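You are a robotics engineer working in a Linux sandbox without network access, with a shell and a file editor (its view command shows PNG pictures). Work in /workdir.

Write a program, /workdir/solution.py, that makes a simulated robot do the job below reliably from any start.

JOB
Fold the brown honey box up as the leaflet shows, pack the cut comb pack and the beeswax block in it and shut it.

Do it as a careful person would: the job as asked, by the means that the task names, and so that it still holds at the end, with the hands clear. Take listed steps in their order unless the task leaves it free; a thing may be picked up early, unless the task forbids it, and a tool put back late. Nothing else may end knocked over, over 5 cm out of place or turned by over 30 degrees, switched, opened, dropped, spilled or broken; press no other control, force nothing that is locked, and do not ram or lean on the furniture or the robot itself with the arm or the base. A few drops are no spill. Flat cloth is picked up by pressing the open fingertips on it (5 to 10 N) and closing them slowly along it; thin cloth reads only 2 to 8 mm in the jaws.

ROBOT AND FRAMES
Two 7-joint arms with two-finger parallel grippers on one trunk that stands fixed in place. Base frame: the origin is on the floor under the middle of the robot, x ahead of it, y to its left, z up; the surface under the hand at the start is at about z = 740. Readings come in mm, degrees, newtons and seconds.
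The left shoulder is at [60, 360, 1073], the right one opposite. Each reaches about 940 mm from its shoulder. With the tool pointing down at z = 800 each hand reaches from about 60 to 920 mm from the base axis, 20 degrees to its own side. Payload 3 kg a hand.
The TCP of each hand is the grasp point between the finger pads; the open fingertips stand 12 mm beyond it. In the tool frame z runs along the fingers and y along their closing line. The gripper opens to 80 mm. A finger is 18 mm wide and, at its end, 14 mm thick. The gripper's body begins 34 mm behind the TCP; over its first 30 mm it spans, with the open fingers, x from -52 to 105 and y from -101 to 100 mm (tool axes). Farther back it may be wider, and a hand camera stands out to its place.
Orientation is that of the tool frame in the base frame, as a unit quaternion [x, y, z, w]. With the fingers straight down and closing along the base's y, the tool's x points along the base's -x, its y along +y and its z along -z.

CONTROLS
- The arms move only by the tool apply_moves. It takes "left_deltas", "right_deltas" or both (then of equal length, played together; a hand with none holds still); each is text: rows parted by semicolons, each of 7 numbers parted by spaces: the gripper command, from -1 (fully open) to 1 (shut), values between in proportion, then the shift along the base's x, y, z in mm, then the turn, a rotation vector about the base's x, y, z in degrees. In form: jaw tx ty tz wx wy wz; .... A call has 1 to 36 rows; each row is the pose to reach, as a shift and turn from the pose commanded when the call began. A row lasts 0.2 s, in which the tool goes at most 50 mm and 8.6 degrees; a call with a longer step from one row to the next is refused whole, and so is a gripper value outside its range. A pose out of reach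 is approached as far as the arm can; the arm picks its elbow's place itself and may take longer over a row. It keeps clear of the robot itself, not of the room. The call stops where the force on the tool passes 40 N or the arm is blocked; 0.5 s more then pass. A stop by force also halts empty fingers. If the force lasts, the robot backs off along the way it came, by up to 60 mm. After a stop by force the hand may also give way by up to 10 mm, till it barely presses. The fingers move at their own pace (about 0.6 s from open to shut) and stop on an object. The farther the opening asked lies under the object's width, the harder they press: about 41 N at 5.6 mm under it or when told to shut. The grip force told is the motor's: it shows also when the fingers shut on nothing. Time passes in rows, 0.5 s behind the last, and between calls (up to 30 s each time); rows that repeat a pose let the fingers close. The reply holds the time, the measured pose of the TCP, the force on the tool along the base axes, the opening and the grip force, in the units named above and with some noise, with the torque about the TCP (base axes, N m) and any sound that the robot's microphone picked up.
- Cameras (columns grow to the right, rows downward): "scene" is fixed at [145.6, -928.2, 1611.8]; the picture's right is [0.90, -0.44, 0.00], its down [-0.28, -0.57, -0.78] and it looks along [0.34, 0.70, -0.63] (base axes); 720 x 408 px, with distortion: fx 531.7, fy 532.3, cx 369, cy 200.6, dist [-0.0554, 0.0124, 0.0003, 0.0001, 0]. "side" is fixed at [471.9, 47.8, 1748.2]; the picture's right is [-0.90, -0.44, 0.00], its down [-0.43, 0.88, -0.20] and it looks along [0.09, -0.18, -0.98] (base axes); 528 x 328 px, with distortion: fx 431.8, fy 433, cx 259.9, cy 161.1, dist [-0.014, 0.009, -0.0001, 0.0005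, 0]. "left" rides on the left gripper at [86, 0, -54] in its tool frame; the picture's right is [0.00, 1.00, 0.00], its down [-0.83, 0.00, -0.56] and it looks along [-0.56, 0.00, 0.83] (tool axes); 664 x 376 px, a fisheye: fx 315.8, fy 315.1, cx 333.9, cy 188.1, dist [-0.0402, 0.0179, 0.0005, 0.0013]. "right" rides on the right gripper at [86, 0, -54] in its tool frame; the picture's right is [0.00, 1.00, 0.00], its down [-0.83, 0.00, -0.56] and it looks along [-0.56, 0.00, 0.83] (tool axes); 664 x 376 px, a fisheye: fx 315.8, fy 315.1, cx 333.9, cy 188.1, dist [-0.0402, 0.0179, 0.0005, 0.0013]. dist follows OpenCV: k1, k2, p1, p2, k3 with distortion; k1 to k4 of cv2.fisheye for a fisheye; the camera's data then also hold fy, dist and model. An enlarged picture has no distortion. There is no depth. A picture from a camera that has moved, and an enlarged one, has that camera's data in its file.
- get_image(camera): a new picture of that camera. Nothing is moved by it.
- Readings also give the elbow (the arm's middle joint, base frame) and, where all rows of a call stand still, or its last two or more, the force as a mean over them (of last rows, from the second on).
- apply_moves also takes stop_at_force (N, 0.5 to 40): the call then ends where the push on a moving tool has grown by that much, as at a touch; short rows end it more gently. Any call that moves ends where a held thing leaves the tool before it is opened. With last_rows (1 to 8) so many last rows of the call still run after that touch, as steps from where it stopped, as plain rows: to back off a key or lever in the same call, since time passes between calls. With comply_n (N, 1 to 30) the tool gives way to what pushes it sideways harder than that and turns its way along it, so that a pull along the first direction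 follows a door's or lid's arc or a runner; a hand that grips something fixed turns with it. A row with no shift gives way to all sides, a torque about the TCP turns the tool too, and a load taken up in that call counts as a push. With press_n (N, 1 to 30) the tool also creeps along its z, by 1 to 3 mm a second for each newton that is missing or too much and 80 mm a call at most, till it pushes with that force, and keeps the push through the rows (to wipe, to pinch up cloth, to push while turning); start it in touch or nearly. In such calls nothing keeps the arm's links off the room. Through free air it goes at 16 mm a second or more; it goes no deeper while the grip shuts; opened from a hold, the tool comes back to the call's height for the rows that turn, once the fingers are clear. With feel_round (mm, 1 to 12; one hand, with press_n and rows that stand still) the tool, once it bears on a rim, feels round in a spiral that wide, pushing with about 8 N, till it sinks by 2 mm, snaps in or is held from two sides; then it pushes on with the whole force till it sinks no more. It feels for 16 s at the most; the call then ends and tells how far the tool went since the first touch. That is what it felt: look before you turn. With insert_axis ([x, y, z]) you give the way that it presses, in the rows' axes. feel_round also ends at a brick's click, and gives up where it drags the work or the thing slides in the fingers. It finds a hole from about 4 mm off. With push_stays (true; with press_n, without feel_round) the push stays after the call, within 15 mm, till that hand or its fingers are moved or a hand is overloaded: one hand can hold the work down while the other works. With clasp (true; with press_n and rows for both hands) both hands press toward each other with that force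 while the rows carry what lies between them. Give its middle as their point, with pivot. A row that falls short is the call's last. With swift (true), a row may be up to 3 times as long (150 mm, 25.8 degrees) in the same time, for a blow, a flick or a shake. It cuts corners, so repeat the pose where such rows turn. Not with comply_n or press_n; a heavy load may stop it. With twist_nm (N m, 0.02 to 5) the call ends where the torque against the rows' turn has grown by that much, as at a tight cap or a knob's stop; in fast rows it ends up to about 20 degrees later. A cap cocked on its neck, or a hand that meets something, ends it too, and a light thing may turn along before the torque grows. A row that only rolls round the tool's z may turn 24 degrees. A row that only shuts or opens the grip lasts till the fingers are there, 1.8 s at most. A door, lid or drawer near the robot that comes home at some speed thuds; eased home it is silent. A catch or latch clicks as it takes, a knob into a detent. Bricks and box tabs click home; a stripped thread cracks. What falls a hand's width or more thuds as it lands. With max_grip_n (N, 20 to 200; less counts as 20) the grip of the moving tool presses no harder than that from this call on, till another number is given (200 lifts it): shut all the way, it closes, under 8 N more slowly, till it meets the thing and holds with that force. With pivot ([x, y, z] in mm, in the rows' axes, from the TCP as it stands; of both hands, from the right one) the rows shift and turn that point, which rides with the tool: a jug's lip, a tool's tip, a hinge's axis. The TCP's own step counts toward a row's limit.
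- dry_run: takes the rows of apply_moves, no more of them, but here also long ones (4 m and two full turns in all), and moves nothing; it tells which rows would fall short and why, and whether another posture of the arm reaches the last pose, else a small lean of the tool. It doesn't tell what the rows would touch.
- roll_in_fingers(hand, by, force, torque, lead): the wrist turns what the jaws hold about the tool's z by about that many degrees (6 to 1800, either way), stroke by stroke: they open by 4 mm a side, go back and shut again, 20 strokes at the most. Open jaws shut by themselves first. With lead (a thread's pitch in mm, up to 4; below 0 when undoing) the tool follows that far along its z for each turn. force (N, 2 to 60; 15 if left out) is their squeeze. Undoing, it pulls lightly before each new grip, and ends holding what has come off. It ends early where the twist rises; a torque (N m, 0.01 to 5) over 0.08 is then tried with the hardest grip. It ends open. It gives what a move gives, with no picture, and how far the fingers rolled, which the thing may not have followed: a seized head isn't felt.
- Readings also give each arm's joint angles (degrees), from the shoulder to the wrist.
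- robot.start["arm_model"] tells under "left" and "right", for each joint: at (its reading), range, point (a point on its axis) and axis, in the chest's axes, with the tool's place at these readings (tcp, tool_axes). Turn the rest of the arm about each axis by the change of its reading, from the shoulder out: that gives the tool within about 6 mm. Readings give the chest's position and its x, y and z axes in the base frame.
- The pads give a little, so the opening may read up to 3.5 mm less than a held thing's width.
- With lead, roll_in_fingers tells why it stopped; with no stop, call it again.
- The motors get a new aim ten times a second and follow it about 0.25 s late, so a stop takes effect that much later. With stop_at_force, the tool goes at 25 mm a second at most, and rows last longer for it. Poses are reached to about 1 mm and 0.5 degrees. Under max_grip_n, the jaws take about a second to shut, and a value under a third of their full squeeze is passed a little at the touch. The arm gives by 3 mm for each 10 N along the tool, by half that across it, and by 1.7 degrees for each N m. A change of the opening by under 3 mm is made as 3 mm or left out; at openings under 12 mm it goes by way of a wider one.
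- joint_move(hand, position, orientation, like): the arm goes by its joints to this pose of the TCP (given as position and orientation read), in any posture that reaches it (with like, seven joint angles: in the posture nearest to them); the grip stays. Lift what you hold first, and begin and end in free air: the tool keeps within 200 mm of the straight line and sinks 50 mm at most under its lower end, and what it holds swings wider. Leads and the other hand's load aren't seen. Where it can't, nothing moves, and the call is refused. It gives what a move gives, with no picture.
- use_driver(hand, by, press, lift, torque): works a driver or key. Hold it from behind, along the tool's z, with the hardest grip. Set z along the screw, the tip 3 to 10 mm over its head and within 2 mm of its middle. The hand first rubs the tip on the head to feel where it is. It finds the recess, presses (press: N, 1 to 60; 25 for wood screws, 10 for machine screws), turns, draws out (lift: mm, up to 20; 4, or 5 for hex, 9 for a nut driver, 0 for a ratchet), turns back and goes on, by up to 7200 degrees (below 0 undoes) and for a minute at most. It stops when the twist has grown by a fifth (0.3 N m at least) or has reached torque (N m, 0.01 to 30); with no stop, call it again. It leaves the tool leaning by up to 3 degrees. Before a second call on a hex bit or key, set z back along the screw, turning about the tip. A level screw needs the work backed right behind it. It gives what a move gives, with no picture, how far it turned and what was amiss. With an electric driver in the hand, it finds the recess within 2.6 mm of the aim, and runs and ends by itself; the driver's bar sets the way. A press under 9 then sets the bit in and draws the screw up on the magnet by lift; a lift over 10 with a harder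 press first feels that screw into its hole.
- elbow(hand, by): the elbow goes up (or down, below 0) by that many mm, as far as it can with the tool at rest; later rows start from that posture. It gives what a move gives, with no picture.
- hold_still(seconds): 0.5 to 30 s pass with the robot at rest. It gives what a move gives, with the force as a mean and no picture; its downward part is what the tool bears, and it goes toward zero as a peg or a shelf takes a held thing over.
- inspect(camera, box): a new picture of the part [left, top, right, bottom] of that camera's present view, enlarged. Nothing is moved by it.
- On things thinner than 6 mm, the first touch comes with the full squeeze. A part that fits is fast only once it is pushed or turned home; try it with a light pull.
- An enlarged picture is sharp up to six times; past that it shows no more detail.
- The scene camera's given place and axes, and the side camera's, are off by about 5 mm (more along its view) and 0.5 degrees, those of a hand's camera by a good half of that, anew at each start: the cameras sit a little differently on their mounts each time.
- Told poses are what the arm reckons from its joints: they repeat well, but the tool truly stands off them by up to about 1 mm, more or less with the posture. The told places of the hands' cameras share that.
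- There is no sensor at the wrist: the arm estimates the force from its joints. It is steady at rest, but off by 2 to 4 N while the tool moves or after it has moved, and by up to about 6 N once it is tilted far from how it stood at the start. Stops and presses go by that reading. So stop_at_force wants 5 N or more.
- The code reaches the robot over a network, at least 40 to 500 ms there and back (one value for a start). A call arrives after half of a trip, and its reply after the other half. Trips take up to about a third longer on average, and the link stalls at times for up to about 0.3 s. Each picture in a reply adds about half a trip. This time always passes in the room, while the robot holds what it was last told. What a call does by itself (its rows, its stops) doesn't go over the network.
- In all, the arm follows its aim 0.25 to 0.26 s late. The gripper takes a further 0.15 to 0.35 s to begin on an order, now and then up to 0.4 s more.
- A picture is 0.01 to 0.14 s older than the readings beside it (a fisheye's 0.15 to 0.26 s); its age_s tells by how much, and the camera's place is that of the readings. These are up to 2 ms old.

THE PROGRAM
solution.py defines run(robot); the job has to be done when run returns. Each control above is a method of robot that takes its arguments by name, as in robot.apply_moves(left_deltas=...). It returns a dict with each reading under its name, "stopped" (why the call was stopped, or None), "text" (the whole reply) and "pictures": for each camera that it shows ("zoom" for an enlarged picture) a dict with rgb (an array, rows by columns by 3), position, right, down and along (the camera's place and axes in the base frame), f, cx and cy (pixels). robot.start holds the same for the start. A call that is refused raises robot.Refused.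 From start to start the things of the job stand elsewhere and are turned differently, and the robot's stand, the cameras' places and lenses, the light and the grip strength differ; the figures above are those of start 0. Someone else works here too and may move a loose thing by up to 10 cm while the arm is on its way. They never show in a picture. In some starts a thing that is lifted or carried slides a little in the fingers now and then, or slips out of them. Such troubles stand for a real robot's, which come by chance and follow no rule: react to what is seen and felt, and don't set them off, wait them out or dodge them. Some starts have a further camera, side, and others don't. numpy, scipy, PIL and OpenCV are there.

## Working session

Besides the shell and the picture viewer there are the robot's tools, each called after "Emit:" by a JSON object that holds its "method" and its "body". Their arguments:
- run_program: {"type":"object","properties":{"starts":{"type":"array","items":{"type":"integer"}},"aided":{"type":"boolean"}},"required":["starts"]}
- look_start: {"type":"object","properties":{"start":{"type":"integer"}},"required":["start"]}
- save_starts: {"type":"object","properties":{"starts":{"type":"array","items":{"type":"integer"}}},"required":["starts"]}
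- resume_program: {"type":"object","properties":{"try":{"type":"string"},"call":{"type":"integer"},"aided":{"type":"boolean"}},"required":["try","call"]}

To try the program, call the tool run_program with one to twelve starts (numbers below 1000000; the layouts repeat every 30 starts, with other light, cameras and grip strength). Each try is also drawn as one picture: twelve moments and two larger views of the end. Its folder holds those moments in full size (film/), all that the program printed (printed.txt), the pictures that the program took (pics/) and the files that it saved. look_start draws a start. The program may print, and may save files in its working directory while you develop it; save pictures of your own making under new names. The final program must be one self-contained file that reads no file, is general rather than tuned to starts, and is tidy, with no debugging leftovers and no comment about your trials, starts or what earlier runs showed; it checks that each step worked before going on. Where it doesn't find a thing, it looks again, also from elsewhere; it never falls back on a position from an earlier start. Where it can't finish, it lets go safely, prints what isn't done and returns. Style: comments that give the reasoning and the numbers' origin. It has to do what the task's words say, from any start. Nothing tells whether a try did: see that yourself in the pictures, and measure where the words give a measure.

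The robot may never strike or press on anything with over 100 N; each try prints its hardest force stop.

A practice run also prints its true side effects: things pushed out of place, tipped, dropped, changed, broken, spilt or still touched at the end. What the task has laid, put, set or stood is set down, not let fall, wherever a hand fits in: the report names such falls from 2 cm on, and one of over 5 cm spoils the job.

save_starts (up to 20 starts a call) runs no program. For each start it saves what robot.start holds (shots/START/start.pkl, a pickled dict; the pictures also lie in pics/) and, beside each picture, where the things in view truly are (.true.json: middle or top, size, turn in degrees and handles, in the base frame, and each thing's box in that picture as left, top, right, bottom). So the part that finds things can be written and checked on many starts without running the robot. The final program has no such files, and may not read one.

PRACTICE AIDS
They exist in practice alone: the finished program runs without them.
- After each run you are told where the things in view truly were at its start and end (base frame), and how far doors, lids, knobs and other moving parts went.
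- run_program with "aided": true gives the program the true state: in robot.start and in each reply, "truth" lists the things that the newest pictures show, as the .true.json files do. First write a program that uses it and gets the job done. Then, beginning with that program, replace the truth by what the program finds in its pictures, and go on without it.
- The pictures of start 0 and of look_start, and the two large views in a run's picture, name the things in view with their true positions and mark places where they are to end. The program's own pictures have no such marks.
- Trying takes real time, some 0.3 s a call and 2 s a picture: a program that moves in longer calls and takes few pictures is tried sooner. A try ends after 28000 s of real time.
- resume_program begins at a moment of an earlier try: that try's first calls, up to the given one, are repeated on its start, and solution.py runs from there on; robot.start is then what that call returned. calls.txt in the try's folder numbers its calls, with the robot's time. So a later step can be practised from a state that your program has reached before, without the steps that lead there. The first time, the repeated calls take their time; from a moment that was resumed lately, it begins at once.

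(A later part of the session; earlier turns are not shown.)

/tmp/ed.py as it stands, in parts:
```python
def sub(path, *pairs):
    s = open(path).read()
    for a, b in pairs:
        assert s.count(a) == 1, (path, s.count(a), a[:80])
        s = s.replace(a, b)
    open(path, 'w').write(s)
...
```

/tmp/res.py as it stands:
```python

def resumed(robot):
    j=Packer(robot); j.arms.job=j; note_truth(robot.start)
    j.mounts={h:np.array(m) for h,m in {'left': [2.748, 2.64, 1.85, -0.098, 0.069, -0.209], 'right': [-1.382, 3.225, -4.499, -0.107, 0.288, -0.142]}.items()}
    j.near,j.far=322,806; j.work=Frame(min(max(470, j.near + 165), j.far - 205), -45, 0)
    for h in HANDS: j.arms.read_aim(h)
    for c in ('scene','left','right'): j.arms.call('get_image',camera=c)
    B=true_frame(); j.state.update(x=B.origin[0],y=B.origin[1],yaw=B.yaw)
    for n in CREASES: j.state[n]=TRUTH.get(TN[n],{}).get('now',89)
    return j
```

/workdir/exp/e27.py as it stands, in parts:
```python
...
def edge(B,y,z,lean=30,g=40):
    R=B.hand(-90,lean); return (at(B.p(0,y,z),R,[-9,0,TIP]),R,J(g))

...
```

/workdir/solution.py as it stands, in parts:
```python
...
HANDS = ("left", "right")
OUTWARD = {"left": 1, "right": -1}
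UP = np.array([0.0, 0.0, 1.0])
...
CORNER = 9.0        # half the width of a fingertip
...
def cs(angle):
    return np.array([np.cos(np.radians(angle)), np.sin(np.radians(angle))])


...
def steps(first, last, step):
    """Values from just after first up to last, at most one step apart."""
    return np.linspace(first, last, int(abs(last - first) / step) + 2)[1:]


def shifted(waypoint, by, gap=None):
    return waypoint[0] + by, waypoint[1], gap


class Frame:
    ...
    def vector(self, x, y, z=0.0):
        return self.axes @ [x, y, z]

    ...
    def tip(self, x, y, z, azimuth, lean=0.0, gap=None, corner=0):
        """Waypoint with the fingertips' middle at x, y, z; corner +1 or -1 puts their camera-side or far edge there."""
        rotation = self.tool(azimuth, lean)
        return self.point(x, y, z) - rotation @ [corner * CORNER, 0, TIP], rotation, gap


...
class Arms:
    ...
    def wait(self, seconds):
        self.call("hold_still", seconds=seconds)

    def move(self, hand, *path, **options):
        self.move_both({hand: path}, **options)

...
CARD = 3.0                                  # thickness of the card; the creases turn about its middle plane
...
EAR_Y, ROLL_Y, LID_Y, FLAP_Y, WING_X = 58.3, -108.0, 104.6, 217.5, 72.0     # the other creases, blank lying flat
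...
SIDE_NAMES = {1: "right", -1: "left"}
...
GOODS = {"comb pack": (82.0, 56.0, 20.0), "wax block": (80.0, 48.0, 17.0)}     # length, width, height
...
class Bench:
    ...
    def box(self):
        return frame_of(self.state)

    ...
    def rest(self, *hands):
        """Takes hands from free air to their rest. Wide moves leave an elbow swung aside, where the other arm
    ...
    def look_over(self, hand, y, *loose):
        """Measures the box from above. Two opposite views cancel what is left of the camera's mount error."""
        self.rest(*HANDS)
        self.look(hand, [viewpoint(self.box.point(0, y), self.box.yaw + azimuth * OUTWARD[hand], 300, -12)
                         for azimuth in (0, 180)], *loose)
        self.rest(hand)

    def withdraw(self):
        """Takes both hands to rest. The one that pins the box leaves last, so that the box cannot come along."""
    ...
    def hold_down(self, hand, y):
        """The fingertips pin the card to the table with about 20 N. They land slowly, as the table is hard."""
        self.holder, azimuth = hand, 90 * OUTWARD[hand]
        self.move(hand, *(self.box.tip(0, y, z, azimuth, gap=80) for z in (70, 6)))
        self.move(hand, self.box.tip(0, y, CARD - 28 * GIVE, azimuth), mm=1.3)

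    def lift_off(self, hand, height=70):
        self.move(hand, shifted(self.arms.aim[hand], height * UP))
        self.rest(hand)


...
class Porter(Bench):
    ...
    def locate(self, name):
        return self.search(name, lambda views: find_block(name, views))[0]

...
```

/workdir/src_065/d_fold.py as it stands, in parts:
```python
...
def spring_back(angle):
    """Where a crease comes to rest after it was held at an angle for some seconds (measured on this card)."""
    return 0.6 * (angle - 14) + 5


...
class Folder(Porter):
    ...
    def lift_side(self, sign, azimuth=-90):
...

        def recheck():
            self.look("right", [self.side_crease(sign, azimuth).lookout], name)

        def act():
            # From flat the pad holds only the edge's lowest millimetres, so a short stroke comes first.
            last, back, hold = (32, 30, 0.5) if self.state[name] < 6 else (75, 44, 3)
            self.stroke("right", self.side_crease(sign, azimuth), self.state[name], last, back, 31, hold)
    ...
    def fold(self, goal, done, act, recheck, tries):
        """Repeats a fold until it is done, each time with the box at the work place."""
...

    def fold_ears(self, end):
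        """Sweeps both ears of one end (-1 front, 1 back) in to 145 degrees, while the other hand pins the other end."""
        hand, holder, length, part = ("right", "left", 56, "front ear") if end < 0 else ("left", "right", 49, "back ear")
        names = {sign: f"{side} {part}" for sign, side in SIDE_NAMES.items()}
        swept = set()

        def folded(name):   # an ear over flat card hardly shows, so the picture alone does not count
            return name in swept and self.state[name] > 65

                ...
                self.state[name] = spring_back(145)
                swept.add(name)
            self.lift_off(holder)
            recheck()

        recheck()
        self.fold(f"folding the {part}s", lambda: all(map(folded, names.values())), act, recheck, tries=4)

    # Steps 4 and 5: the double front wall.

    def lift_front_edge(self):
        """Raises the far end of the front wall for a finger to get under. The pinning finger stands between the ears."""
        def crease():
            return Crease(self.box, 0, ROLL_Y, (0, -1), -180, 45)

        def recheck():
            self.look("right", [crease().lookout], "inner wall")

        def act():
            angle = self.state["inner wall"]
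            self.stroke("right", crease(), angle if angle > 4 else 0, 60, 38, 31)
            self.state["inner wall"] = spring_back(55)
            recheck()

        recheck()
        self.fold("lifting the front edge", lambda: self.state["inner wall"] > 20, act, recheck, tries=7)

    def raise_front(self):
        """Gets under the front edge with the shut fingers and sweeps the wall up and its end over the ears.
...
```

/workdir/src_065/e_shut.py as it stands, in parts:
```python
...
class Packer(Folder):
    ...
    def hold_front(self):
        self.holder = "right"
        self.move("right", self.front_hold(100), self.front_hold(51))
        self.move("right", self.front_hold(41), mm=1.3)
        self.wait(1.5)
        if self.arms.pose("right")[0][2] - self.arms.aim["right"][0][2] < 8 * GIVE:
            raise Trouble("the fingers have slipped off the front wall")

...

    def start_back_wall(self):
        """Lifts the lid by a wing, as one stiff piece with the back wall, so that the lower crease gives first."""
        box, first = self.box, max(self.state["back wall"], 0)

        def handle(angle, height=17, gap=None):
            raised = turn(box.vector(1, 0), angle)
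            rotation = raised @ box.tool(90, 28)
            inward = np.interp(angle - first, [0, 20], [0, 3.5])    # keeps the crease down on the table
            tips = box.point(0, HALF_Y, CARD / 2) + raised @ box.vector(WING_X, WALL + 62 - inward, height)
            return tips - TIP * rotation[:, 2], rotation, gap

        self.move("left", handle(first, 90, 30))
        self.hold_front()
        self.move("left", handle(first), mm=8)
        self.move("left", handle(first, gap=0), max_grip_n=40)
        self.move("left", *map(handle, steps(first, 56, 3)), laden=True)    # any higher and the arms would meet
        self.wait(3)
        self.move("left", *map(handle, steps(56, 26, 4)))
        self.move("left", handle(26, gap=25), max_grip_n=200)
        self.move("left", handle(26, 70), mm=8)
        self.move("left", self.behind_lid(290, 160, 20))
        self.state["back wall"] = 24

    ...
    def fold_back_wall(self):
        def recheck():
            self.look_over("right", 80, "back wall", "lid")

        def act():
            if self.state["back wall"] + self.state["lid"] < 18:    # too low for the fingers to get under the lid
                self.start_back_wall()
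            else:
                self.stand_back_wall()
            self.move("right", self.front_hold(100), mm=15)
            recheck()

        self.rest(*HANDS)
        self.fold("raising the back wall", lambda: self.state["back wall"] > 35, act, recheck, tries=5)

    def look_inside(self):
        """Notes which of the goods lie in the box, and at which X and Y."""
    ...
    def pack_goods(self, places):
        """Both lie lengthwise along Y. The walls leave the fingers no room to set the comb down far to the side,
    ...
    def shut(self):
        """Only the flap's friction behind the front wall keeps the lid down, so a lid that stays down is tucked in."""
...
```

```bash
cd /workdir; cat > /tmp/p.py <<'E'
exec(open('tools/ed.py').read())
s=open('src/d_fold.py').read()
a=s.index("    def fold_ears(self, end):"); b=s.index("    # Steps 4 and 5")
new='''    def sweep_ear(self, end, sign, first, last):
        """Pushes an ear of one end (-1 front, 1 back) in from the angle first and holds it at last."""
        hand, length = ("right", 56) if end < 0 else ("left", 49)

        def pushing(angle):
            cos, sin = cs(angle)
            if angle <= 90:
                # With the pad's corner, low down: a push high up would tip the side and wedge the ear on the card.
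                radius = length - 20
                x, z, gap = 77 - radius * sin + CARD / 2 * cos - 22, 7, 44
            else:   # with the back of the shut fingers, which are 20 mm thick at the ear's top
                radius = length - np.interp(angle, [91, 120], [28, 16])
                x, z, gap = np.interp(angle, [90, 150], [79, 82]) - radius * sin + CARD / 2 * cos - 20, 16, 0
            y = EAR_Y + radius * cos + CARD / 2 * sin + CORNER + 0.5
            return self.box.tip(sign * x, end * y, z, 90 * OUTWARD[hand], gap=gap)

        self.move(hand, *(shifted(pushing(first), z * UP, 44) for z in (60, 4)), mm=25)
        self.move(hand, *map(pushing, (first, *steps(first, 90, 15), 91, 105, 120, 132, last)), mm=5)
        self.wait(4)
        # Back along the arc: rising with the ear still pressing on them, the fingers would pull the side open.
        clear = shifted(pushing(91), self.box.vector(0, end * 9))
        self.move(hand, *map(pushing, (132, 120, 105)), clear, shifted(clear, 50 * UP), mm=10)

    def fold_ears(self, end):
        """Sweeps both ears of one end in, while the other hand pins the other end."""
        hand, holder, part = ("right", "left", "front ear") if end < 0 else ("left", "right", "back ear")
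        names = {sign: f"{side} {part}" for sign, side in SIDE_NAMES.items()}
        swept = set()

        def folded(name):   # an ear over flat card hardly shows, so the picture alone does not count
            return name in swept and self.state[name] > 65

        def recheck():
            self.look_over(hand, 10 * end, *names.values())

        def act():
            self.move(hand, self.box.tip(0, end * 100, 120, 90 * OUTWARD[hand], gap=44))
            self.hold_down(holder, -end * 130)
            for sign, name in names.items():
                if not folded(name):
                    self.sweep_ear(end, sign, min(self.state[name], -10) - 22, 145)
                    self.state[name] = spring_back(145)
                    swept.add(name)
            self.lift_off(holder)
            recheck()

        recheck()
        self.fold(f"folding the {part}s", lambda: all(map(folded, names.values())), act, recheck, tries=4)

'''
open('src/d_fold.py','w').write(s[:a]+new+s[b:])
sub('src/e_shut.py',('''    def start_back_wall(self):
''','''    def square_back_ears(self):
        """An ear that rests at under 80 degrees sticks out over the back wall, which then jams under its edge.
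        Now that the front wall holds the sides up, the ears can be bent far enough to rest square."""
        self.move("left", self.box.tip(0, 100, 120, 90, gap=44))
        self.hold_front()
        for sign, side in SIDE_NAMES.items():
            self.sweep_ear(1, sign, 45, 152)
            self.state[side + " back ear"] = spring_back(152)
        self.move("left", self.box.tip(0, 160, 140, 90))

    def start_back_wall(self):
'''),('''        def recheck():
            self.look_over("right", 80, "back wall", "lid")

        def act():
            if self.state["back wall"] + self.state["lid"] < 18:    # too low for the fingers to get under the lid
''','''        squared = False

        def recheck():
            self.look_over("right", 80, "back wall", "lid")

        def act():
            nonlocal squared
            if not squared:
                self.square_back_ears()
                squared = True
            elif self.state["back wall"] + self.state["lid"] < 18:      # too low for the fingers to get under the lid
'''),('''act, recheck, tries=5)

    def look_inside''','''act, recheck, tries=7)

    def look_inside'''))
E
python3 /tmp/p.py
cat > exp/e39.py <<'E'
def run(robot):
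    j=resumed(robot)
    try:
        j.look_over("right", 80, "back wall", "lid")
        j.fold_back_wall()
        places={n:j.locate(n) for n in GOODS}; j.rest(*HANDS)
        j.pack_goods(places); j.shut(); print('done')
    except Trouble as e: print(e)
    j.withdraw()
E
./mkd /tmp/res.py exp/e39.py; python3 -c "import ast;ast.parse(open('solution.py').read())"; grep -n "def sweep_ear" solution.py
```

```text
986:    def sweep_ear(self, end, sign, first, last):
```

Emit:
{"method": "resume_program", "body": {"try": "065_start63", "call": 435, "aided": true}}

```text
start 63: the program ran to its end; ended at 1309 s after 152 calls; force stops 0; side effects: none; picture: runs/068_start63/film.png
truly, at the start (base frame, mm): brown honey box middle [538.0, 86.0, 741.0], turned -99.0 degrees; cut comb pack middle [525.0, 249.0, 750.0], turned -168.0 degrees; brown honey box inside top [539.0, 86.0, 743.0], turned -99.0 degrees; beeswax block middle [471.0, -151.0, 748.0], turned -34.0 degrees; brown honey box left side middle [553.0, 183.0, 741.0], turned to 0.0 degrees (shut 90.0, open 0.0); brown honey box left back ear middle [635.0, 170.0, 741.0], turned to 0.0 degrees (shut 90.0, open 0.0); brown honey box left front ear middle [469.0, 197.0, 741.0], turned to -0.0 degrees (shut 90.0, open 0.0); brown honey box right side middle [522.0, -11.0, 741.0], turned to 0.0 degrees (shut 90.0, open 0.0); brown honey box left lid wing middle [714.0, 147.0, 741.0], turned to 0.0 degrees (shut 90.0, open 0.0); brown honey box right back ear middle [603.0, -24.0, 741.0], turned to 0.0 degrees (shut 90.0, open 0.0); brown honey box back wall middle [620.0, 73.0, 741.0], turned to -0.0 degrees (shut 90.0, open 0.0); brown honey box front wall middle [455.0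, 100.0, 741.0], turned to -0.0 degrees (shut 90.0, open 0.0); brown honey box right front ear middle [438.0, 3.0, 741.0], turned to -0.0 degrees (shut 90.0, open 0.0); brown honey box wall top middle [431.0, 104.0, 741.0], turned to -0.0 degrees (shut 90.0, open 0.0); brown honey box inner wall middle [407.0, 108.0, 741.0], turned to 0.0 degrees (shut 90.0, open 0.0); brown honey box lid middle [697.0, 60.0, 741.0], turned to -0.0 degrees (shut 90.0, open 0.0)
truly, at the end (base frame, mm): brown honey box middle [490.0, -67.0, 741.0], turned 1.0 degrees; cut comb pack middle [453.0, -64.0, 753.0], turned -89.0 degrees; brown honey box inside top [490.0, -65.0, 743.0], turned 1.0 degrees; beeswax block middle [510.0, -61.0, 751.0], turned -89.0 degrees; brown honey box wall top middle [491.0, -125.0, 785.0], turned to 84.7 degrees (shut 90.0, open 0.0); brown honey box front wall middle [491.0, -129.0, 763.0], turned to 89.3 degrees (shut 90.0, open 0.0); brown honey box inner wall middle [491.0, -121.0, 764.0], turned to 94.3 degrees (shut 90.0, open 0.0); brown honey box lid flap middle [491.0, -117.0, 766.0], turned to 86.0 degrees (shut 90.0, open 0.0); brown honey box left side middle [413.0, -68.0, 763.0], turned to 89.7 degrees (shut 90.0, open 0.0); brown honey box left lid wing middle [419.0, -64.0, 768.0], turned to 92.6 degrees (shut 90.0, open 0.0); brown honey box lid middle [490.0, -60.0, 784.0], turned to 93.5 degrees (shut 90.0, open 0.0)
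truly, parts that move: brown honey box left side turns from 90 (shut) to 0 (open) degrees: 0 at the start, 0 to 89.7 on the way, 89.7 at the end; brown honey box left back ear turns from 90 (shut) to 0 (open) degrees: 0 at the start, 0 to 159.4 on the way, 90 at the end; brown honey box left front ear turns from 90 (shut) to 0 (open) degrees: -0 at the start, -0 to 90.6 on the way, 89.5 at the end; brown honey box right side turns from 90 (shut) to 0 (open) degrees: 0 at the start, 0 to 89.6 on the way, 89.6 at the end; brown honey box left lid wing turns from 90 (shut) to 0 (open) degrees: 0 at the start, 0 to 92.8 on the way, 92.6 at the end; brown honey box right back ear turns from 90 (shut) to 0 (open) degrees: 0 at the start, 0 to 156.5 on the way, 89.9 at the end; brown honey box back wall turns from 90 (shut) to 0 (open) degrees: -0 at the start, -0.2 to 90.7 on the way, 87.2 at the end; brown honey box front wall turns from 90 (shut) to 0 (open) degrees: -0 at the start, -0 to 90.6 on the way, 89.3 at the end
done
```

```bash
cd /workdir; cut -c1-215 runs/068_start63/log.txt | grep -v "get_image\| rest:" | head -150
```

```text
  4  956.9 view:516 box 487 -62 742 y1.8 t0 R(11.8 120.2 204.0)(12.5 40.4 204.5) g79.8 f0.1 F(-1 -0 -1) rbe=68 lbe=76 rs=90 
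  6  961.8 view:516 box 487 -62 742 y1.8 t0 R(6.4 42.7 204.3)(-25.5 115.9 204.6) g79.8 f0.0 F(1 -1 -0) 
  7  963.3 view:516 box 487 -62 742 y1.8 t0 R(-12.4 40.2 204.8)(-13.0 120.0 204.9) g79.8 f0.0 F(1 -2 -0) 
    SEE 486.8 -59.9 y1.7 err(-0.2 2.1 -0.0) fw=87/89 wt=85/85 iw=94/94 bw=2/-0 lf=71/71 rs=90/90 rfe=89/90 rbe=89/68 rlw=89/89 ls=88/89 lfe=89/90 lbe=89/76 llw=92/93 ag 0.93 0.94 True
 11  973.7 square_back_ears:1252 box 487 -62 742 y1.8 t0 L(-21.8 102.2 120.7)(22.1 102.2 120.9) g43.9 f0.0 F(1 2 1) 
 12  976.7 hold_front:1203 box 487 -62 742 y1.8 t0 R(19.6 -51.5 57.4)(-20.2 -51.5 57.3) g39.8 f0.1 F(1 0 -2) 
 13  979.0 hold_front:1204 box 487 -62 741 y1.8 t0 R(19.6 -51.3 51.5)(-20.3 -51.4 51.6) g39.9 f0.6 F(-2 -0 10) 
 14  981.1 hold_front:1205 box 487 -62 741 y1.8 t0 RF10 hold_still 
 15  983.8 sweep_ear:1002 box 487 -62 741 y1.8 t0 L(13.6 91.6 11.3)(57.5 91.7 11.5) g43.9 f0.0 F(-1 2 1) RF10 
 16  988.8 sweep_ear:1003 box 488 -62 741 y1.8 t0 L(43.9 41.1 15.8)(43.9 41.1 15.8) g0.0 f28.5 F(-0 0 3) RF10 rbe=156 
 17  993.5 sweep_ear:1004 box 488 -62 741 y1.8 t0 RF10 hold_still 
 18  996.3 sweep_ear:1007 box 488 -62 741 y1.8 t0 L(36.9 80.0 66.6)(36.9 80.0 66.6) g0.0 f29.2 F(1 0 1) RF10 rbe=91 
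 19  998.1 sweep_ear:1002 box 488 -62 741 y1.8 t0 L(-59.4 90.6 11.4)(-14.9 90.7 11.6) g44.5 f0.1 F(1 2 1) RF10 
 20 1003.2 sweep_ear:1003 box 488 -62 741 y1.8 t0 L(-46.2 41.1 16.4)(-46.2 41.1 16.4) g0.0 f29.8 F(0 3 1) RF10 lbe=159 
 21 1007.9 sweep_ear:1004 box 488 -62 741 y1.8 t0 RF10 hold_still 
 22 1010.7 sweep_ear:1007 box 488 -62 741 y1.8 t0 L(-39.1 79.7 66.1)(-39.1 79.7 66.1) g0.0 f29.6 F(1 1 0) RF10 lbe=93 
 23 1012.0 square_back_ears:1257 box 488 -62 741 y1.8 t0 L(-1.4 162.3 140.0)(-1.4 162.3 140.0) g0.0 f29.9 F(-0 2 0) RF9 
 24 1013.4 act:1305 box 488 -62 742 y1.8 t0 R(18.5 -51.8 105.5)(-21.3 -51.7 105.6) g39.8 f0.1 F(0 -1 -0) 
 26 1019.5 view:516 box 488 -62 742 y1.8 t0 R(11.5 122.3 204.9)(11.6 42.5 205.0) g79.8 f0.0 F(0 -1 -0) 
 28 1024.5 view:516 box 488 -62 742 y1.8 t0 R(4.9 44.2 204.8)(-26.7 117.5 204.6) g79.8 f0.0 F(-0 -0 0) 
 29 1025.9 view:516 box 488 -62 742 y1.8 t0 R(-13.2 42.1 204.4)(-13.0 121.9 204.5) g79.8 f0.0 F(1 1 0) 
    SEE 487.7 -60.7 y1.8 err(-0.3 1.3 0.1) fw=88/89 wt=85/85 iw=94/94 lf=69/71 rs=90/90 rfe=89/90 rbe=88/91 rlw=89/89 ls=89/89 lfe=89/90 lbe=88/93 llw=92/93 ag 0.96 0.96 True
 33 1036.7 start_back_wall:1270 box 488 -62 742 y1.8 t0 L(56.9 167.4 92.4)(86.9 167.7 92.4) g30.0 f0.0 F(1 -0 -0) 
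 34 1039.6 hold_front:1203 box 488 -62 742 y1.8 t0 R(20.2 -51.3 57.2)(-19.6 -51.4 57.1) g39.8 f0.0 F(-0 -1 -1) 
 35 1041.8 hold_front:1204 box 488 -62 741 y1.8 t0 R(20.3 -51.5 51.5)(-19.6 -51.5 51.5) g39.9 f0.6 F(-3 -1 11) 
 36 1044.0 hold_front:1205 box 488 -62 741 y1.8 t0 RF11 hold_still rs=89 
 37 1047.3 start_back_wall:1272 box 488 -62 741 y1.8 t0 L(57.0 166.9 19.9)(86.9 167.2 19.9) g30.0 f0.1 F(2 0 1) RF11 
 38 1048.6 start_back_wall:1273 box 488 -62 741 y1.8 t0 L(70.6 167.2 20.0)(73.1 167.2 20.0) g2.5 f41.1 F(3 0 1) RF11 rlw=90 
 39 1053.1 start_back_wall:1274 box 488 -64 741 y2.0 t0 L(71.6 108.7 96.8)(74.1 108.7 96.8) g2.5 f41.2 F(0 6 1) RF11 fw=91 l=5 bw=50 lfe=91 
 40 1056.7 start_back_wall:1275 box 488 -64 741 y2.0 t0 RF11 hold_still 
 41 1059.0 start_back_wall:1276 box 488 -64 741 y2.0 t0 L(72.1 148.6 62.9)(74.6 148.5 62.9) g2.5 f41.2 F(2 3 3) RF11 l=3 bw=23 
 42 1060.6 start_back_wall:1277 box 488 -64 741 y2.0 t0 L(60.7 148.3 62.1)(85.1 148.2 62.2) g24.4 f0.0 F(-0 1 1) RF11 l=0 rlw=89 bw=22 
 43 1062.7 start_back_wall:1278 box 488 -64 741 y2.0 t0 L(59.8 124.5 109.1)(84.2 124.4 109.1) g24.4 f0.1 F(1 1 0) RF11 
 44 1064.3 start_back_wall:1279 box 489 -64 741 y2.0 t0 L(-1.0 301.1 156.6)(-1.0 301.1 156.6) g0.0 f31.7 F(2 -0 1) RF11 
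 45 1065.8 act:1305 box 488 -64 741 y2.0 t0 R(19.9 -49.5 106.0)(-19.9 -49.3 105.9) g39.8 f0.0 F(0 1 -1) fw=89 lfe=90 
 47 1071.8 view:516 box 488 -64 741 y2.0 t0 R(12.3 123.7 204.8)(12.3 43.9 204.9) g79.8 f0.0 F(-1 -1 0) 
 49 1076.7 view:516 box 488 -64 741 y2.0 t0 R(6.3 46.4 204.9)(-25.0 119.8 204.6) g79.8 f0.0 F(1 0 0) 
 50 1078.2 view:516 box 488 -64 741 y2.0 t0 R(-12.1 44.3 205.1)(-11.9 124.1 204.9) g79.8 f0.1 F(-1 -0 -1) 
    SEE 488.5 -61.2 y1.6 err(0.6 2.8 -0.4) fw=87/89 wt=85/85 iw=94/94 bw=23/22 lf=70/71 rs=90/89 rfe=89/90 rbe=88/91 rlw=89/89 ls=89/89 lfe=89/90 lbe=88/93 llw=92/93 ag 0.93 0.93 True
 54 1086.3 push_lid:1241 box 488 -64 741 y2.0 t0 L(2.6 300.0 155.3)(2.6 300.0 155.3) g0.0 f32.1 F(2 0 1) 
 55 1089.2 hold_front:1203 box 488 -64 741 y2.0 t0 R(20.5 -50.0 57.0)(-19.3 -49.6 56.9) g39.8 f0.1 F(-1 -1 -0) 
 56 1091.4 hold_front:1204 box 488 -64 741 y2.0 t0 R(20.6 -49.9 51.6)(-19.3 -49.5 51.7) g39.9 f0.2 F(-3 -0 11) fw=90 
 57 1093.6 hold_front:1205 box 488 -64 741 y2.0 t0 RF11 hold_still 
 58 1095.4 push_lid:1244 box 489 -64 741 y2.0 t0 L(1.8 270.2 24.5)(1.8 270.2 24.5) g0.0 f31.8 F(2 0 1) RF12 
 59 1097.3 push_lid:1245 box 489 -64 741 y2.0 t0 L(1.2 215.3 24.7)(1.2 215.3 24.7) g0.0 f31.7 F(2 1 -0) RF10 
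 60 1105.1 push_lid:1246 box 489 -63 744 y2.0 t3 L(0.5 92.5 101.7)(0.5 92.5 101.7) g0.0 f31.9 F(4 -0 0) RF10 fw=91 l=7 bw=70 
 61 1108.0 push_lid:1246 box 490 -64 744 y2.0 t2 L(-0.6 58.4 78.9)(-0.6 58.4 78.9) g0.0 f31.7 F(4 3 2) RF10 l=10 bw=91 
 62 1110.7 stand_back_wall:1285 box 490 -64 744 y2.0 t2 RF10 hold_still 
 63 1117.1 stand_back_wall:1286 box 490 -64 741 y2.0 t0 L(0.9 270.3 24.2)(0.9 270.3 24.2) g0.0 f32.1 F(3 -1 1) RF10 fw=90 l=1 bw=44 
 64 1118.6 stand_back_wall:1287 box 490 -64 741 y2.0 t0 L(1.1 300.8 156.5)(1.1 300.8 156.5) g0.0 f31.9 F(3 1 1) RF9 
 65 1120.0 act:1305 box 489 -64 741 y2.0 t0 R(19.6 -50.1 106.1)(-20.2 -49.7 106.1) g39.8 f0.2 F(-0 -1 -1) fw=89 
 67 1125.9 view:516 box 489 -64 741 y2.0 t0 R(13.2 123.3 204.9)(12.7 43.5 205.0) g79.8 f0.0 F(-0 -1 1) 
 69 1131.1 view:516 box 489 -64 741 y2.0 t0 R(5.9 45.5 204.6)(-25.2 119.0 204.7) g79.8 f0.0 F(1 -0 0) 
 70 1132.6 view:516 box 489 -64 741 y2.0 t0 R(-11.9 43.2 204.7)(-11.5 123.0 204.8) g79.8 f0.1 F(0 -0 -0) 
    SEE 488.3 -62.4 y1.3 err(-0.6 1.6 -0.7) fw=87/89 wt=85/85 iw=94/94 bw=46/44 lf=71/71 rs=89/89 rfe=89/90 rbe=88/91 rlw=89/89 ls=90/89 lfe=89/90 lbe=88/93 llw=92/93 ag 0.89 0.89 True
 74 1141.6 overview:539 box 489 -64 741 y2.0 t0 L(-16.1 363.8 299.5)(63.9 361.1 299.6) g80.0 f0.1 F(1 2 0) R(42.6 -237.8 300.4)(-37.1 -234.7 300.5) g79.8 f0.0 F(-0 -1 0) 
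    FIND comb pack (array([ 421. , -399.6]), 90) err [-2.   1.4] 0.0
 77 1143.5 overview:539 box 489 -64 741 y2.0 t0 L(-16.2 363.7 299.6)(63.8 361.0 299.7) g80.0 f0.0 F(1 2 0) R(42.5 -237.8 300.4)(-37.2 -234.7 300.5) g79.8 f0.1 F(-0 -1 0) 
    FIND wax block (array([ 552. , -399.6]), 90) err [0.  1.4] 0.0
 81 1148.0 view:516 box 489 -64 741 y2.0 t0 R(-39.9 -334.4 32.4)(-119.7 -331.8 32.6) g79.8 f0.0 F(-1 -1 1) 
    FIND comb pack (array([ 422., -398.]), 90) err [-1.  3.] 0.0
 83 1149.4 grasp:691 box 489 -64 741 y2.0 t0 R(-39.0 -332.6 27.9)(-118.7 -330.1 28.1) g79.8 f0.1 F(-1 -1 1) 
 84 1152.1 grasp:692 box 489 -64 741 y2.0 t0 R(-38.5 -333.0 9.2)(-118.2 -330.5 9.4) g79.8 f0.0 F(0 -0 2) 
 85 1154.3 grasp:693 box 489 -64 741 y2.0 t0 R(-50.6 -332.7 9.1)(-106.1 -330.9 9.3) g55.6 f20.4 F(0 0 2) 
 86 1156.8 carry:705 box 489 -64 741 y2.0 t0 R(10.9 -148.2 21.1)(-44.7 -147.5 21.1) g55.6 f20.0 F(-1 -1 -0) 
 87 1159.0 carry:705 box 489 -64 741 y2.0 t0 R(12.0 5.5 61.3)(-43.6 6.2 61.3) g55.6 f19.9 F(-0 -1 -2) 
 88 1161.3 carry:705 box 489 -64 741 y2.0 t0 R(12.1 5.6 18.0)(-43.5 6.3 18.0) g55.6 f20.3 F(0 -1 -1) 
 89 1162.7 put_in:1327 box 489 -64 741 y2.0 t0 R(11.9 5.6 12.7)(-43.7 6.2 12.7) g55.6 f20.9 F(1 -1 -2) 
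 90 1164.1 put_in:1328 box 489 -64 741 y2.0 t0 R(13.8 5.5 12.8)(-45.7 6.3 12.8) g59.5 f0.1 F(1 -1 -1) 
 91 1166.3 put_in:1329 box 489 -64 741 y2.0 t0 R(13.7 5.1 60.5)(-45.8 5.9 60.5) g59.5 f0.1 F(-1 -0 -0) 
 92 1167.8 view:516 box 489 -64 741 y2.0 t0 R(39.1 32.6 165.9)(-40.4 33.5 165.9) g79.6 f0.0 F(-0 -0 -1) 
    SEE 488.7 -61.2 y1.6 err(-0.2 2.8 -0.4) fw=87/89 wt=85/85 iw=94/94 bw=46/44 lf=71/71 rs=90/89 rfe=89/90 rbe=88/91 rlw=89/89 ls=89/89 lfe=89/90 lbe=88/93 llw=93/93 ag 0.95 0.95 True
    FIND comb pack (array([473. , -59.2]), 92) err [0.  1.8] 0.6
    FIND wax block None
 94 1170.7 push_comb:1352 box 489 -64 741 y2.0 t0 R(37.7 4.6 59.8)(37.7 4.6 59.8) g0.0 f31.8 F(0 -2 -1) 
 95 1172.5 push_comb:1353 box 489 -64 741 y2.0 t0 R(37.8 4.8 12.2)(37.8 4.8 12.2) g0.0 f31.5 F(0 -0 2) 
 96 1175.6 push_comb:1354 box 489 -64 741 y2.0 t0 R(4.2 5.4 11.9)(4.2 5.4 11.9) g0.0 f31.9 F(1 -0 1) 
 97 1177.6 push_comb:1355 box 489 -64 741 y2.0 t0 R(11.6 4.8 99.3)(11.6 4.8 99.3) g0.0 f31.7 F(1 0 -1) 
 98 1179.1 view:516 box 489 -64 741 y2.0 t0 R(39.9 33.4 164.9)(-40.1 34.3 164.8) g80.0 f0.1 F(1 0 1) 
    SEE 488.7 -60.9 y1.5 err(-0.1 3.1 -0.5) fw=87/89 wt=85/85 iw=94/94 bw=46/44 lf=71/71 rs=90/89 rfe=89/90 rbe=88/91 rlw=89/89 ls=89/89 lfe=89/90 lbe=88/93 llw=92/93 ag 0.96 0.95 True
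    FIND comb pack (array([451.6, -60.4]), 93) err [-0.4  0.6] 1.0
    FIND wax block None
100 1184.2 view:516 box 489 -64 741 y2.0 t0 R(91.7 -337.9 29.2)(11.7 -335.2 29.0) g80.0 f0.0 F(-1 -2 -0) 
    FIND wax block (array([ 551.6, -399.2]), 90) err [-0.4  1.8] 0.4
102 1186.2 grasp:691 box 489 -64 741 y2.0 t0 R(91.1 -338.7 25.2)(11.1 -336.1 25.0) g80.0 f0.1 F(-0 -2 0) 
103 1188.5 grasp:692 box 489 -64 741 y2.0 t0 R(90.9 -338.7 9.5)(10.9 -336.1 9.3) g80.0 f0.0 F(0 -2 1) 
104 1191.1 grasp:693 box 489 -64 741 y2.0 t0 R(74.6 -337.8 9.5)(27.2 -336.6 9.3) g47.5 f21.1 F(0 -2 1) 
105 1193.4 carry:705 box 489 -64 741 y2.0 t0 R(43.4 -147.7 20.6)(-4.1 -147.4 20.8) g47.5 f21.5 F(-0 -0 -0) 
106 1195.6 carry:705 box 489 -64 741 y2.0 t0 R(44.7 6.3 60.6)(-2.8 6.6 60.6) g47.5 f21.6 F(0 -1 1) 
107 1197.5 carry:705 box 489 -64 741 y2.0 t0 R(44.1 6.9 28.7)(-3.4 7.2 28.7) g47.5 f21.3 F(-0 -0 1) 
108 1198.9 put_in:1327 box 489 -64 741 y2.0 t0 R(44.2 6.5 23.9)(-3.3 6.8 23.9) g47.5 f21.3 F(-0 -1 1) 
109 1200.5 put_in:1328 box 489 -64 741 y2.0 t0 R(46.1 6.5 24.0)(-5.4 6.8 24.0) g51.5 f0.0 F(-0 -1 2) 
110 1202.3 put_in:1329 box 489 -64 741 y2.0 t0 R(46.7 6.3 59.9)(-4.8 6.7 59.9) g51.5 f0.0 F(0 -0 1) 
111 1203.8 view:516 box 489 -64 741 y2.0 t0 R(39.9 34.3 164.8)(-39.7 35.1 164.7) g79.6 f0.1 F(1 -1 0) 
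    SEE 488.9 -61.3 y1.5 err(0.0 2.7 -0.5) fw=87/89 wt=85/85 iw=94/94 bw=47/44 lf=71/71 rs=89/89 rfe=89/90 rbe=88/91 rlw=90/89 ls=89/89 lfe=89/90 lbe=88/93 llw=93/93 ag 0.97 0.95 True
    FIND comb pack (array([452., -60.]), 92) err [0. 1.] 0.0
    FIND wax block (array([509.4, -57. ]), 92) err [-0.6  1. ] -0.4
115 1213.3 view:516 box 489 -64 741 y2.0 t0 R(13.6 122.9 205.1)(13.1 43.3 205.0) g79.6 f0.0 F(0 0 -1) 
117 1218.2 view:516 box 489 -64 741 y2.0 t0 R(6.3 45.2 205.2)(-24.4 118.6 205.2) g79.6 f0.0 F(1 -0 0) 
118 1219.6 view:516 box 489 -64 741 y2.0 t0 R(-11.9 43.2 205.2)(-11.4 122.8 205.1) g79.6 f0.1 F(1 -2 0) 
    SEE 488.7 -61.4 y1.4 err(-0.2 2.6 -0.6) fw=86/89 wt=85/85 iw=94/94 bw=47/44 l=-3/1 lf=71/71 rs=89/89 rfe=89/90 rbe=88/91 rlw=90/89 ls=89/89 lfe=89/90 lbe=88/93 llw=92/93 ag 0.85 0.84 0.85 0.84 True
122 1229.0 push_lid:1241 box 489 -64 741 y2.0 t0 L(2.9 300.7 156.3)(2.9 300.7 156.3) g0.0 f31.6 F(1 -0 1) 
123 1231.9 hold_front:1203 box 489 -64 741 y2.0 t0 R(19.3 -50.4 57.2)(-20.2 -50.0 57.0) g39.5 f0.0 F(-0 -2 -1) 
124 1234.1 hold_front:1204 box 489 -64 741 y2.0 t0 R(19.2 -50.5 51.7)(-20.4 -50.0 51.8) g39.6 f0.5 F(-3 -2 11) fw=90 
125 1236.3 hold_front:1205 box 489 -64 741 y2.0 t0 RF11 hold_still 
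126 1237.9 push_lid:1244 box 489 -64 741 y2.0 t0 L(2.3 232.6 74.7)(2.3 232.6 74.7) g0.0 f31.6 F(3 -1 2) RF12 
127 1239.8 push_lid:1245 box 489 -64 741 y2.0 t0 L(1.8 176.8 74.8)(1.8 176.8 74.8) g0.0 f31.4 F(4 -1 1) RF12 
128 1247.6 push_lid:1246 box 490 -64 742 y2.0 t0 L(0.0 50.3 82.9)(0.0 50.3 82.9) g0.0 f31.5 F(4 3 1) RF11 l=21 rbe=92 bw=91 
129 1250.5 push_lid:1246 box 490 -64 743 y2.0 t1 L(-0.5 15.5 81.3)(-0.5 15.5 81.3) g0.0 f31.6 F(3 4 3) RF10 l=52 rbe=93 
130 1253.7 tuck_flap:1380 box 490 -66 741 y1.0 t0 R(18.9 -87.0 57.8)(-20.6 -87.2 57.8) g39.5 f0.1 F(-1 -1 -0) fw=89 l=51 
131 1256.0 tuck_flap:1381 box 490 -66 741 y1.0 t0 R(18.8 -91.7 87.4)(-20.7 -91.8 87.3) g39.5 f0.0 F(1 -1 -1) 
132 1257.4 tuck_flap:1383 box 490 -66 741 y1.0 t0 L(-0.6 12.7 76.0)(-0.6 12.7 76.0) g0.0 f31.7 F(5 -0 4) l=59 
133 1263.9 tuck_flap:1385 box 490 -66 741 y1.0 t0 R(18.9 -49.3 67.7)(-20.6 -49.5 67.6) g39.5 f0.1 F(-0 -3 1) lf=110 l=61 rbe=91 bw=89 
134 1267.8 tuck_flap:1387 box 490 -66 741 y1.0 t0 L(-0.7 6.9 64.4)(-0.7 6.9 64.4) g0.0 f31.6 F(3 3 5) R(18.7 -53.9 50.7)(-20.8 -54.1 50.6) g39.5 f0.0 F(-0 -3 1) lf=111 l=76 bw=90 
135 1270.6 tuck_flap:1389 box 490 -66 741 y1.0 t0 R(18.6 -83.4 53.2)(-20.9 -83.6 53.1) g39.5 f0.1 F(-1 -1 1) lf=97 
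136 1272.2 tuck_flap:1390 box 490 -66 741 y1.0 t0 R(19.0 -113.2 105.3)(-20.5 -113.4 105.2) g39.5 f0.1 F(-2 -1 0) 
137 1273.5 press_lid:1395 box 490 -66 741 y1.0 t0 L(-0.5 5.2 59.6)(-0.5 5.2 59.6) g0.0 f32.2 F(6 1 4) lf=96 l=81 
138 1274.5 press_lid:1395 box 490 -66 741 y1.0 t0 L(-1.0 3.7 56.3)(-1.0 3.7 56.3) g0.0 f32.0 F(5 1 4) lf=95 l=84 bw=91 
139 1275.6 press_lid:1395 box 490 -67 741 y1.0 t0 L(-1.3 4.0 53.4)(-1.3 4.0 53.4) g0.0 f31.4 F(3 1 3) lf=92 l=88 bw=90 
140 1276.7 press_lid:1395 box 490 -67 741 y1.0 t0 L(-0.7 3.1 50.2)(-0.7 3.1 50.2) g0.0 f31.7 F(3 0 4) lf=89 l=91 
141 1277.7 press_lid:1395 box 490 -67 741 y1.0 t0 L(-0.7 2.8 48.3)(-0.7 2.8 48.3) g0.0 f31.6 F(3 0 6) lf=88 l=93 ls=90 bw=91 rs=90 
142 1288.3 press_lid:1398 box 490 -67 741 y1.0 t0 hold_still lf=87 bw=90 
143 1290.0 press_lid:1399 box 490 -67 741 y1.0 t0 L(-0.9 2.9 56.4)(-0.9 2.9 56.4) g0.0 f32.2 F(2 -0 2) lf=86 l=94 rbe=90 lbe=90 bw=87 
144 1291.6 press_lid:1400 box 490 -67 741 y1.0 t0 L(-1.1 43.0 116.2)(-1.1 43.0 116.2) g0.0 f31.6 F(4 1 2) 
147 1299.8 view:516 box 490 -67 741 y1.0 t0 R(38.6 23.4 204.8)(-41.0 22.5 204.8) g79.6 f0.2 F(-1 -2 0) 
149 1303.1 view:516 box 490 -67 741 y1.0 t0 R(-75.3 -28.7 186.4)(-89.5 49.6 186.5) g79.6 f0.1 F(-1 -1 -1) 
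    SEE 489.1 -59.4 y1.2 err(-0.8 7.6 0.2) fw=80/89 wt=85/85 iw=94/94 bw=96/87 l=88/94 lf=87/86 rs=89/90 rfe=89/90 rbe=91/90 rlw=90/89 ls=90/90 lfe=89/90 lbe=91/90 llw=92/93 ag 0.93 0.93 True
```

```bash
cd /workdir; sed -i 's/self.sweep_ear(1, sign, 45, 152)/self.sweep_ear(1, sign, 45, 148)/; s/spring_back(152)/spring_back(150)/' src/e_shut.py; for d in runs/065_start*; do echo "== $d $(tail -1 $d/calls.txt | cut -c1-60)"; cut -c1-200 $d/printed.txt; done; head -5 runs/065_start64/calls.txt | cut -c1-200
```

```text
== runs/065_start60 620 1369.5 s joint_move
folding the right wing: stopped in row 11 (left hand): the force on the tool passed its limit at 40 N (the readings are from after the stop); the commanded pose is now the measured one
The box is folded, packed and shut.
== runs/065_start61 574 1246.5 s joint_move
lifting the left side: stopped in row 5 (right hand): the force on the tool passed its limit at 40 N (the readings are from after the stop); the commanded pose is now the measured one
The box is folded, packed and shut.
== runs/065_start62 575 1279.2 s joint_move
locking the front wall: stopped in row 2 (left hand): the force on the tool passed its limit at 40 N (the readings are from after the stop); the commanded pose is now the measured one
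folding the right wing: stopped in row 3 (left hand): the force on the tool passed its limit at 40 N (the readings are from after the stop); the commanded pose is now the measured one
The box is folded, packed and shut.
== runs/065_start63 625 1435.8 s apply_moves
locking the front wall: right hand out of reach, approached as far as the arm can: row 1 (row 1: the arm can't take that pose from this posture; short by 0.0 mm and 3.0 degrees)
folding the right wing: stopped in row 10 (left hand): the force on the tool passed its limit at 40 N (the readings are from after the stop); the commanded pose is now the measured one
Stopped: no success with shutting the lid. Not done: shut the lid.
== runs/065_start64 588 1329.0 s apply_moves
setting the wax block aside: stopped in row 4 (right hand): the held thing left the tool; the commanded pose is now the measured one
setting the wax block aside: stopped in row 15 (right hand): the held thing left the tool; the commanded pose is now the measured one
The box is folded, packed and shut.
== runs/065_start65 580 1277.2 s apply_moves
lifting the right side: stopped in row 4 (right hand): the force on the tool passed its limit at 40 N (the readings are from after the stop); the commanded pose is now the measured one
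shutting the lid: stopped in row 30 (right hand): the force on the tool passed its limit at 40 N (the readings are from after the stop); the commanded pose is now the measured one
The box is folded, packed and shut.
== runs/065_start66 556 1278.0 s joint_move
lifting the left side: stopped in row 3 (right hand): the force on the tool passed its limit at 40 N (the readings are from after the stop); the commanded pose is now the measured one
lifting the right side: stopped in row 11 (right hand): the force on the tool passed its limit at 40 N (the readings are from after the stop); the commanded pose is now the measured one
folding the right side: stopped in row 2 (left hand): the force on the tool passed its limit at 40 N (the readings are from after the stop); the commanded pose is now the measured one
The box is folded, packed and shut.
== runs/065_start67 558 1386.0 s joint_move
lifting the right side: stopped in row 22 (right hand): the force on the tool passed its limit at 40 N (the readings are from after the stop); the commanded pose is now the measured one
The box is folded, packed and shut.
== runs/065_start68 681 1533.9 s joint_move
folding the right wing: stopped in row 9 (left hand): the force on the tool passed its limit at 40 N (the readings are from after the stop); the commanded pose is now the measured one
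The box is folded, packed and shut.
== runs/065_start69 598 1354.7 s joint_move
The box is folded, packed and shut.
== runs/065_start70 547 1350.4 s joint_move
folding the right side: stopped in row 2 (left hand): the force on the tool passed its limit at 40 N (the readings are from after the stop); the commanded pose is now the measured one
The box is folded, packed and shut.
== runs/065_start71 589 1249.2 s joint_move
lifting the left side: stopped in row 10 (right hand): the force on the tool passed its limit at 40 N (the readings are from after the stop); the commanded pose is now the measured one
lifting the left side: stopped in row 2 (right hand): the force on the tool passed its limit at 40 N (the readings are from after the stop); the commanded pose is now the measured one
The box is folded, packed and shut.
1 3.2 s apply_moves
2 3.4 s get_image
3 3.6 s get_image
4 6.1 s apply_moves
5 10.2 s apply_moves
```

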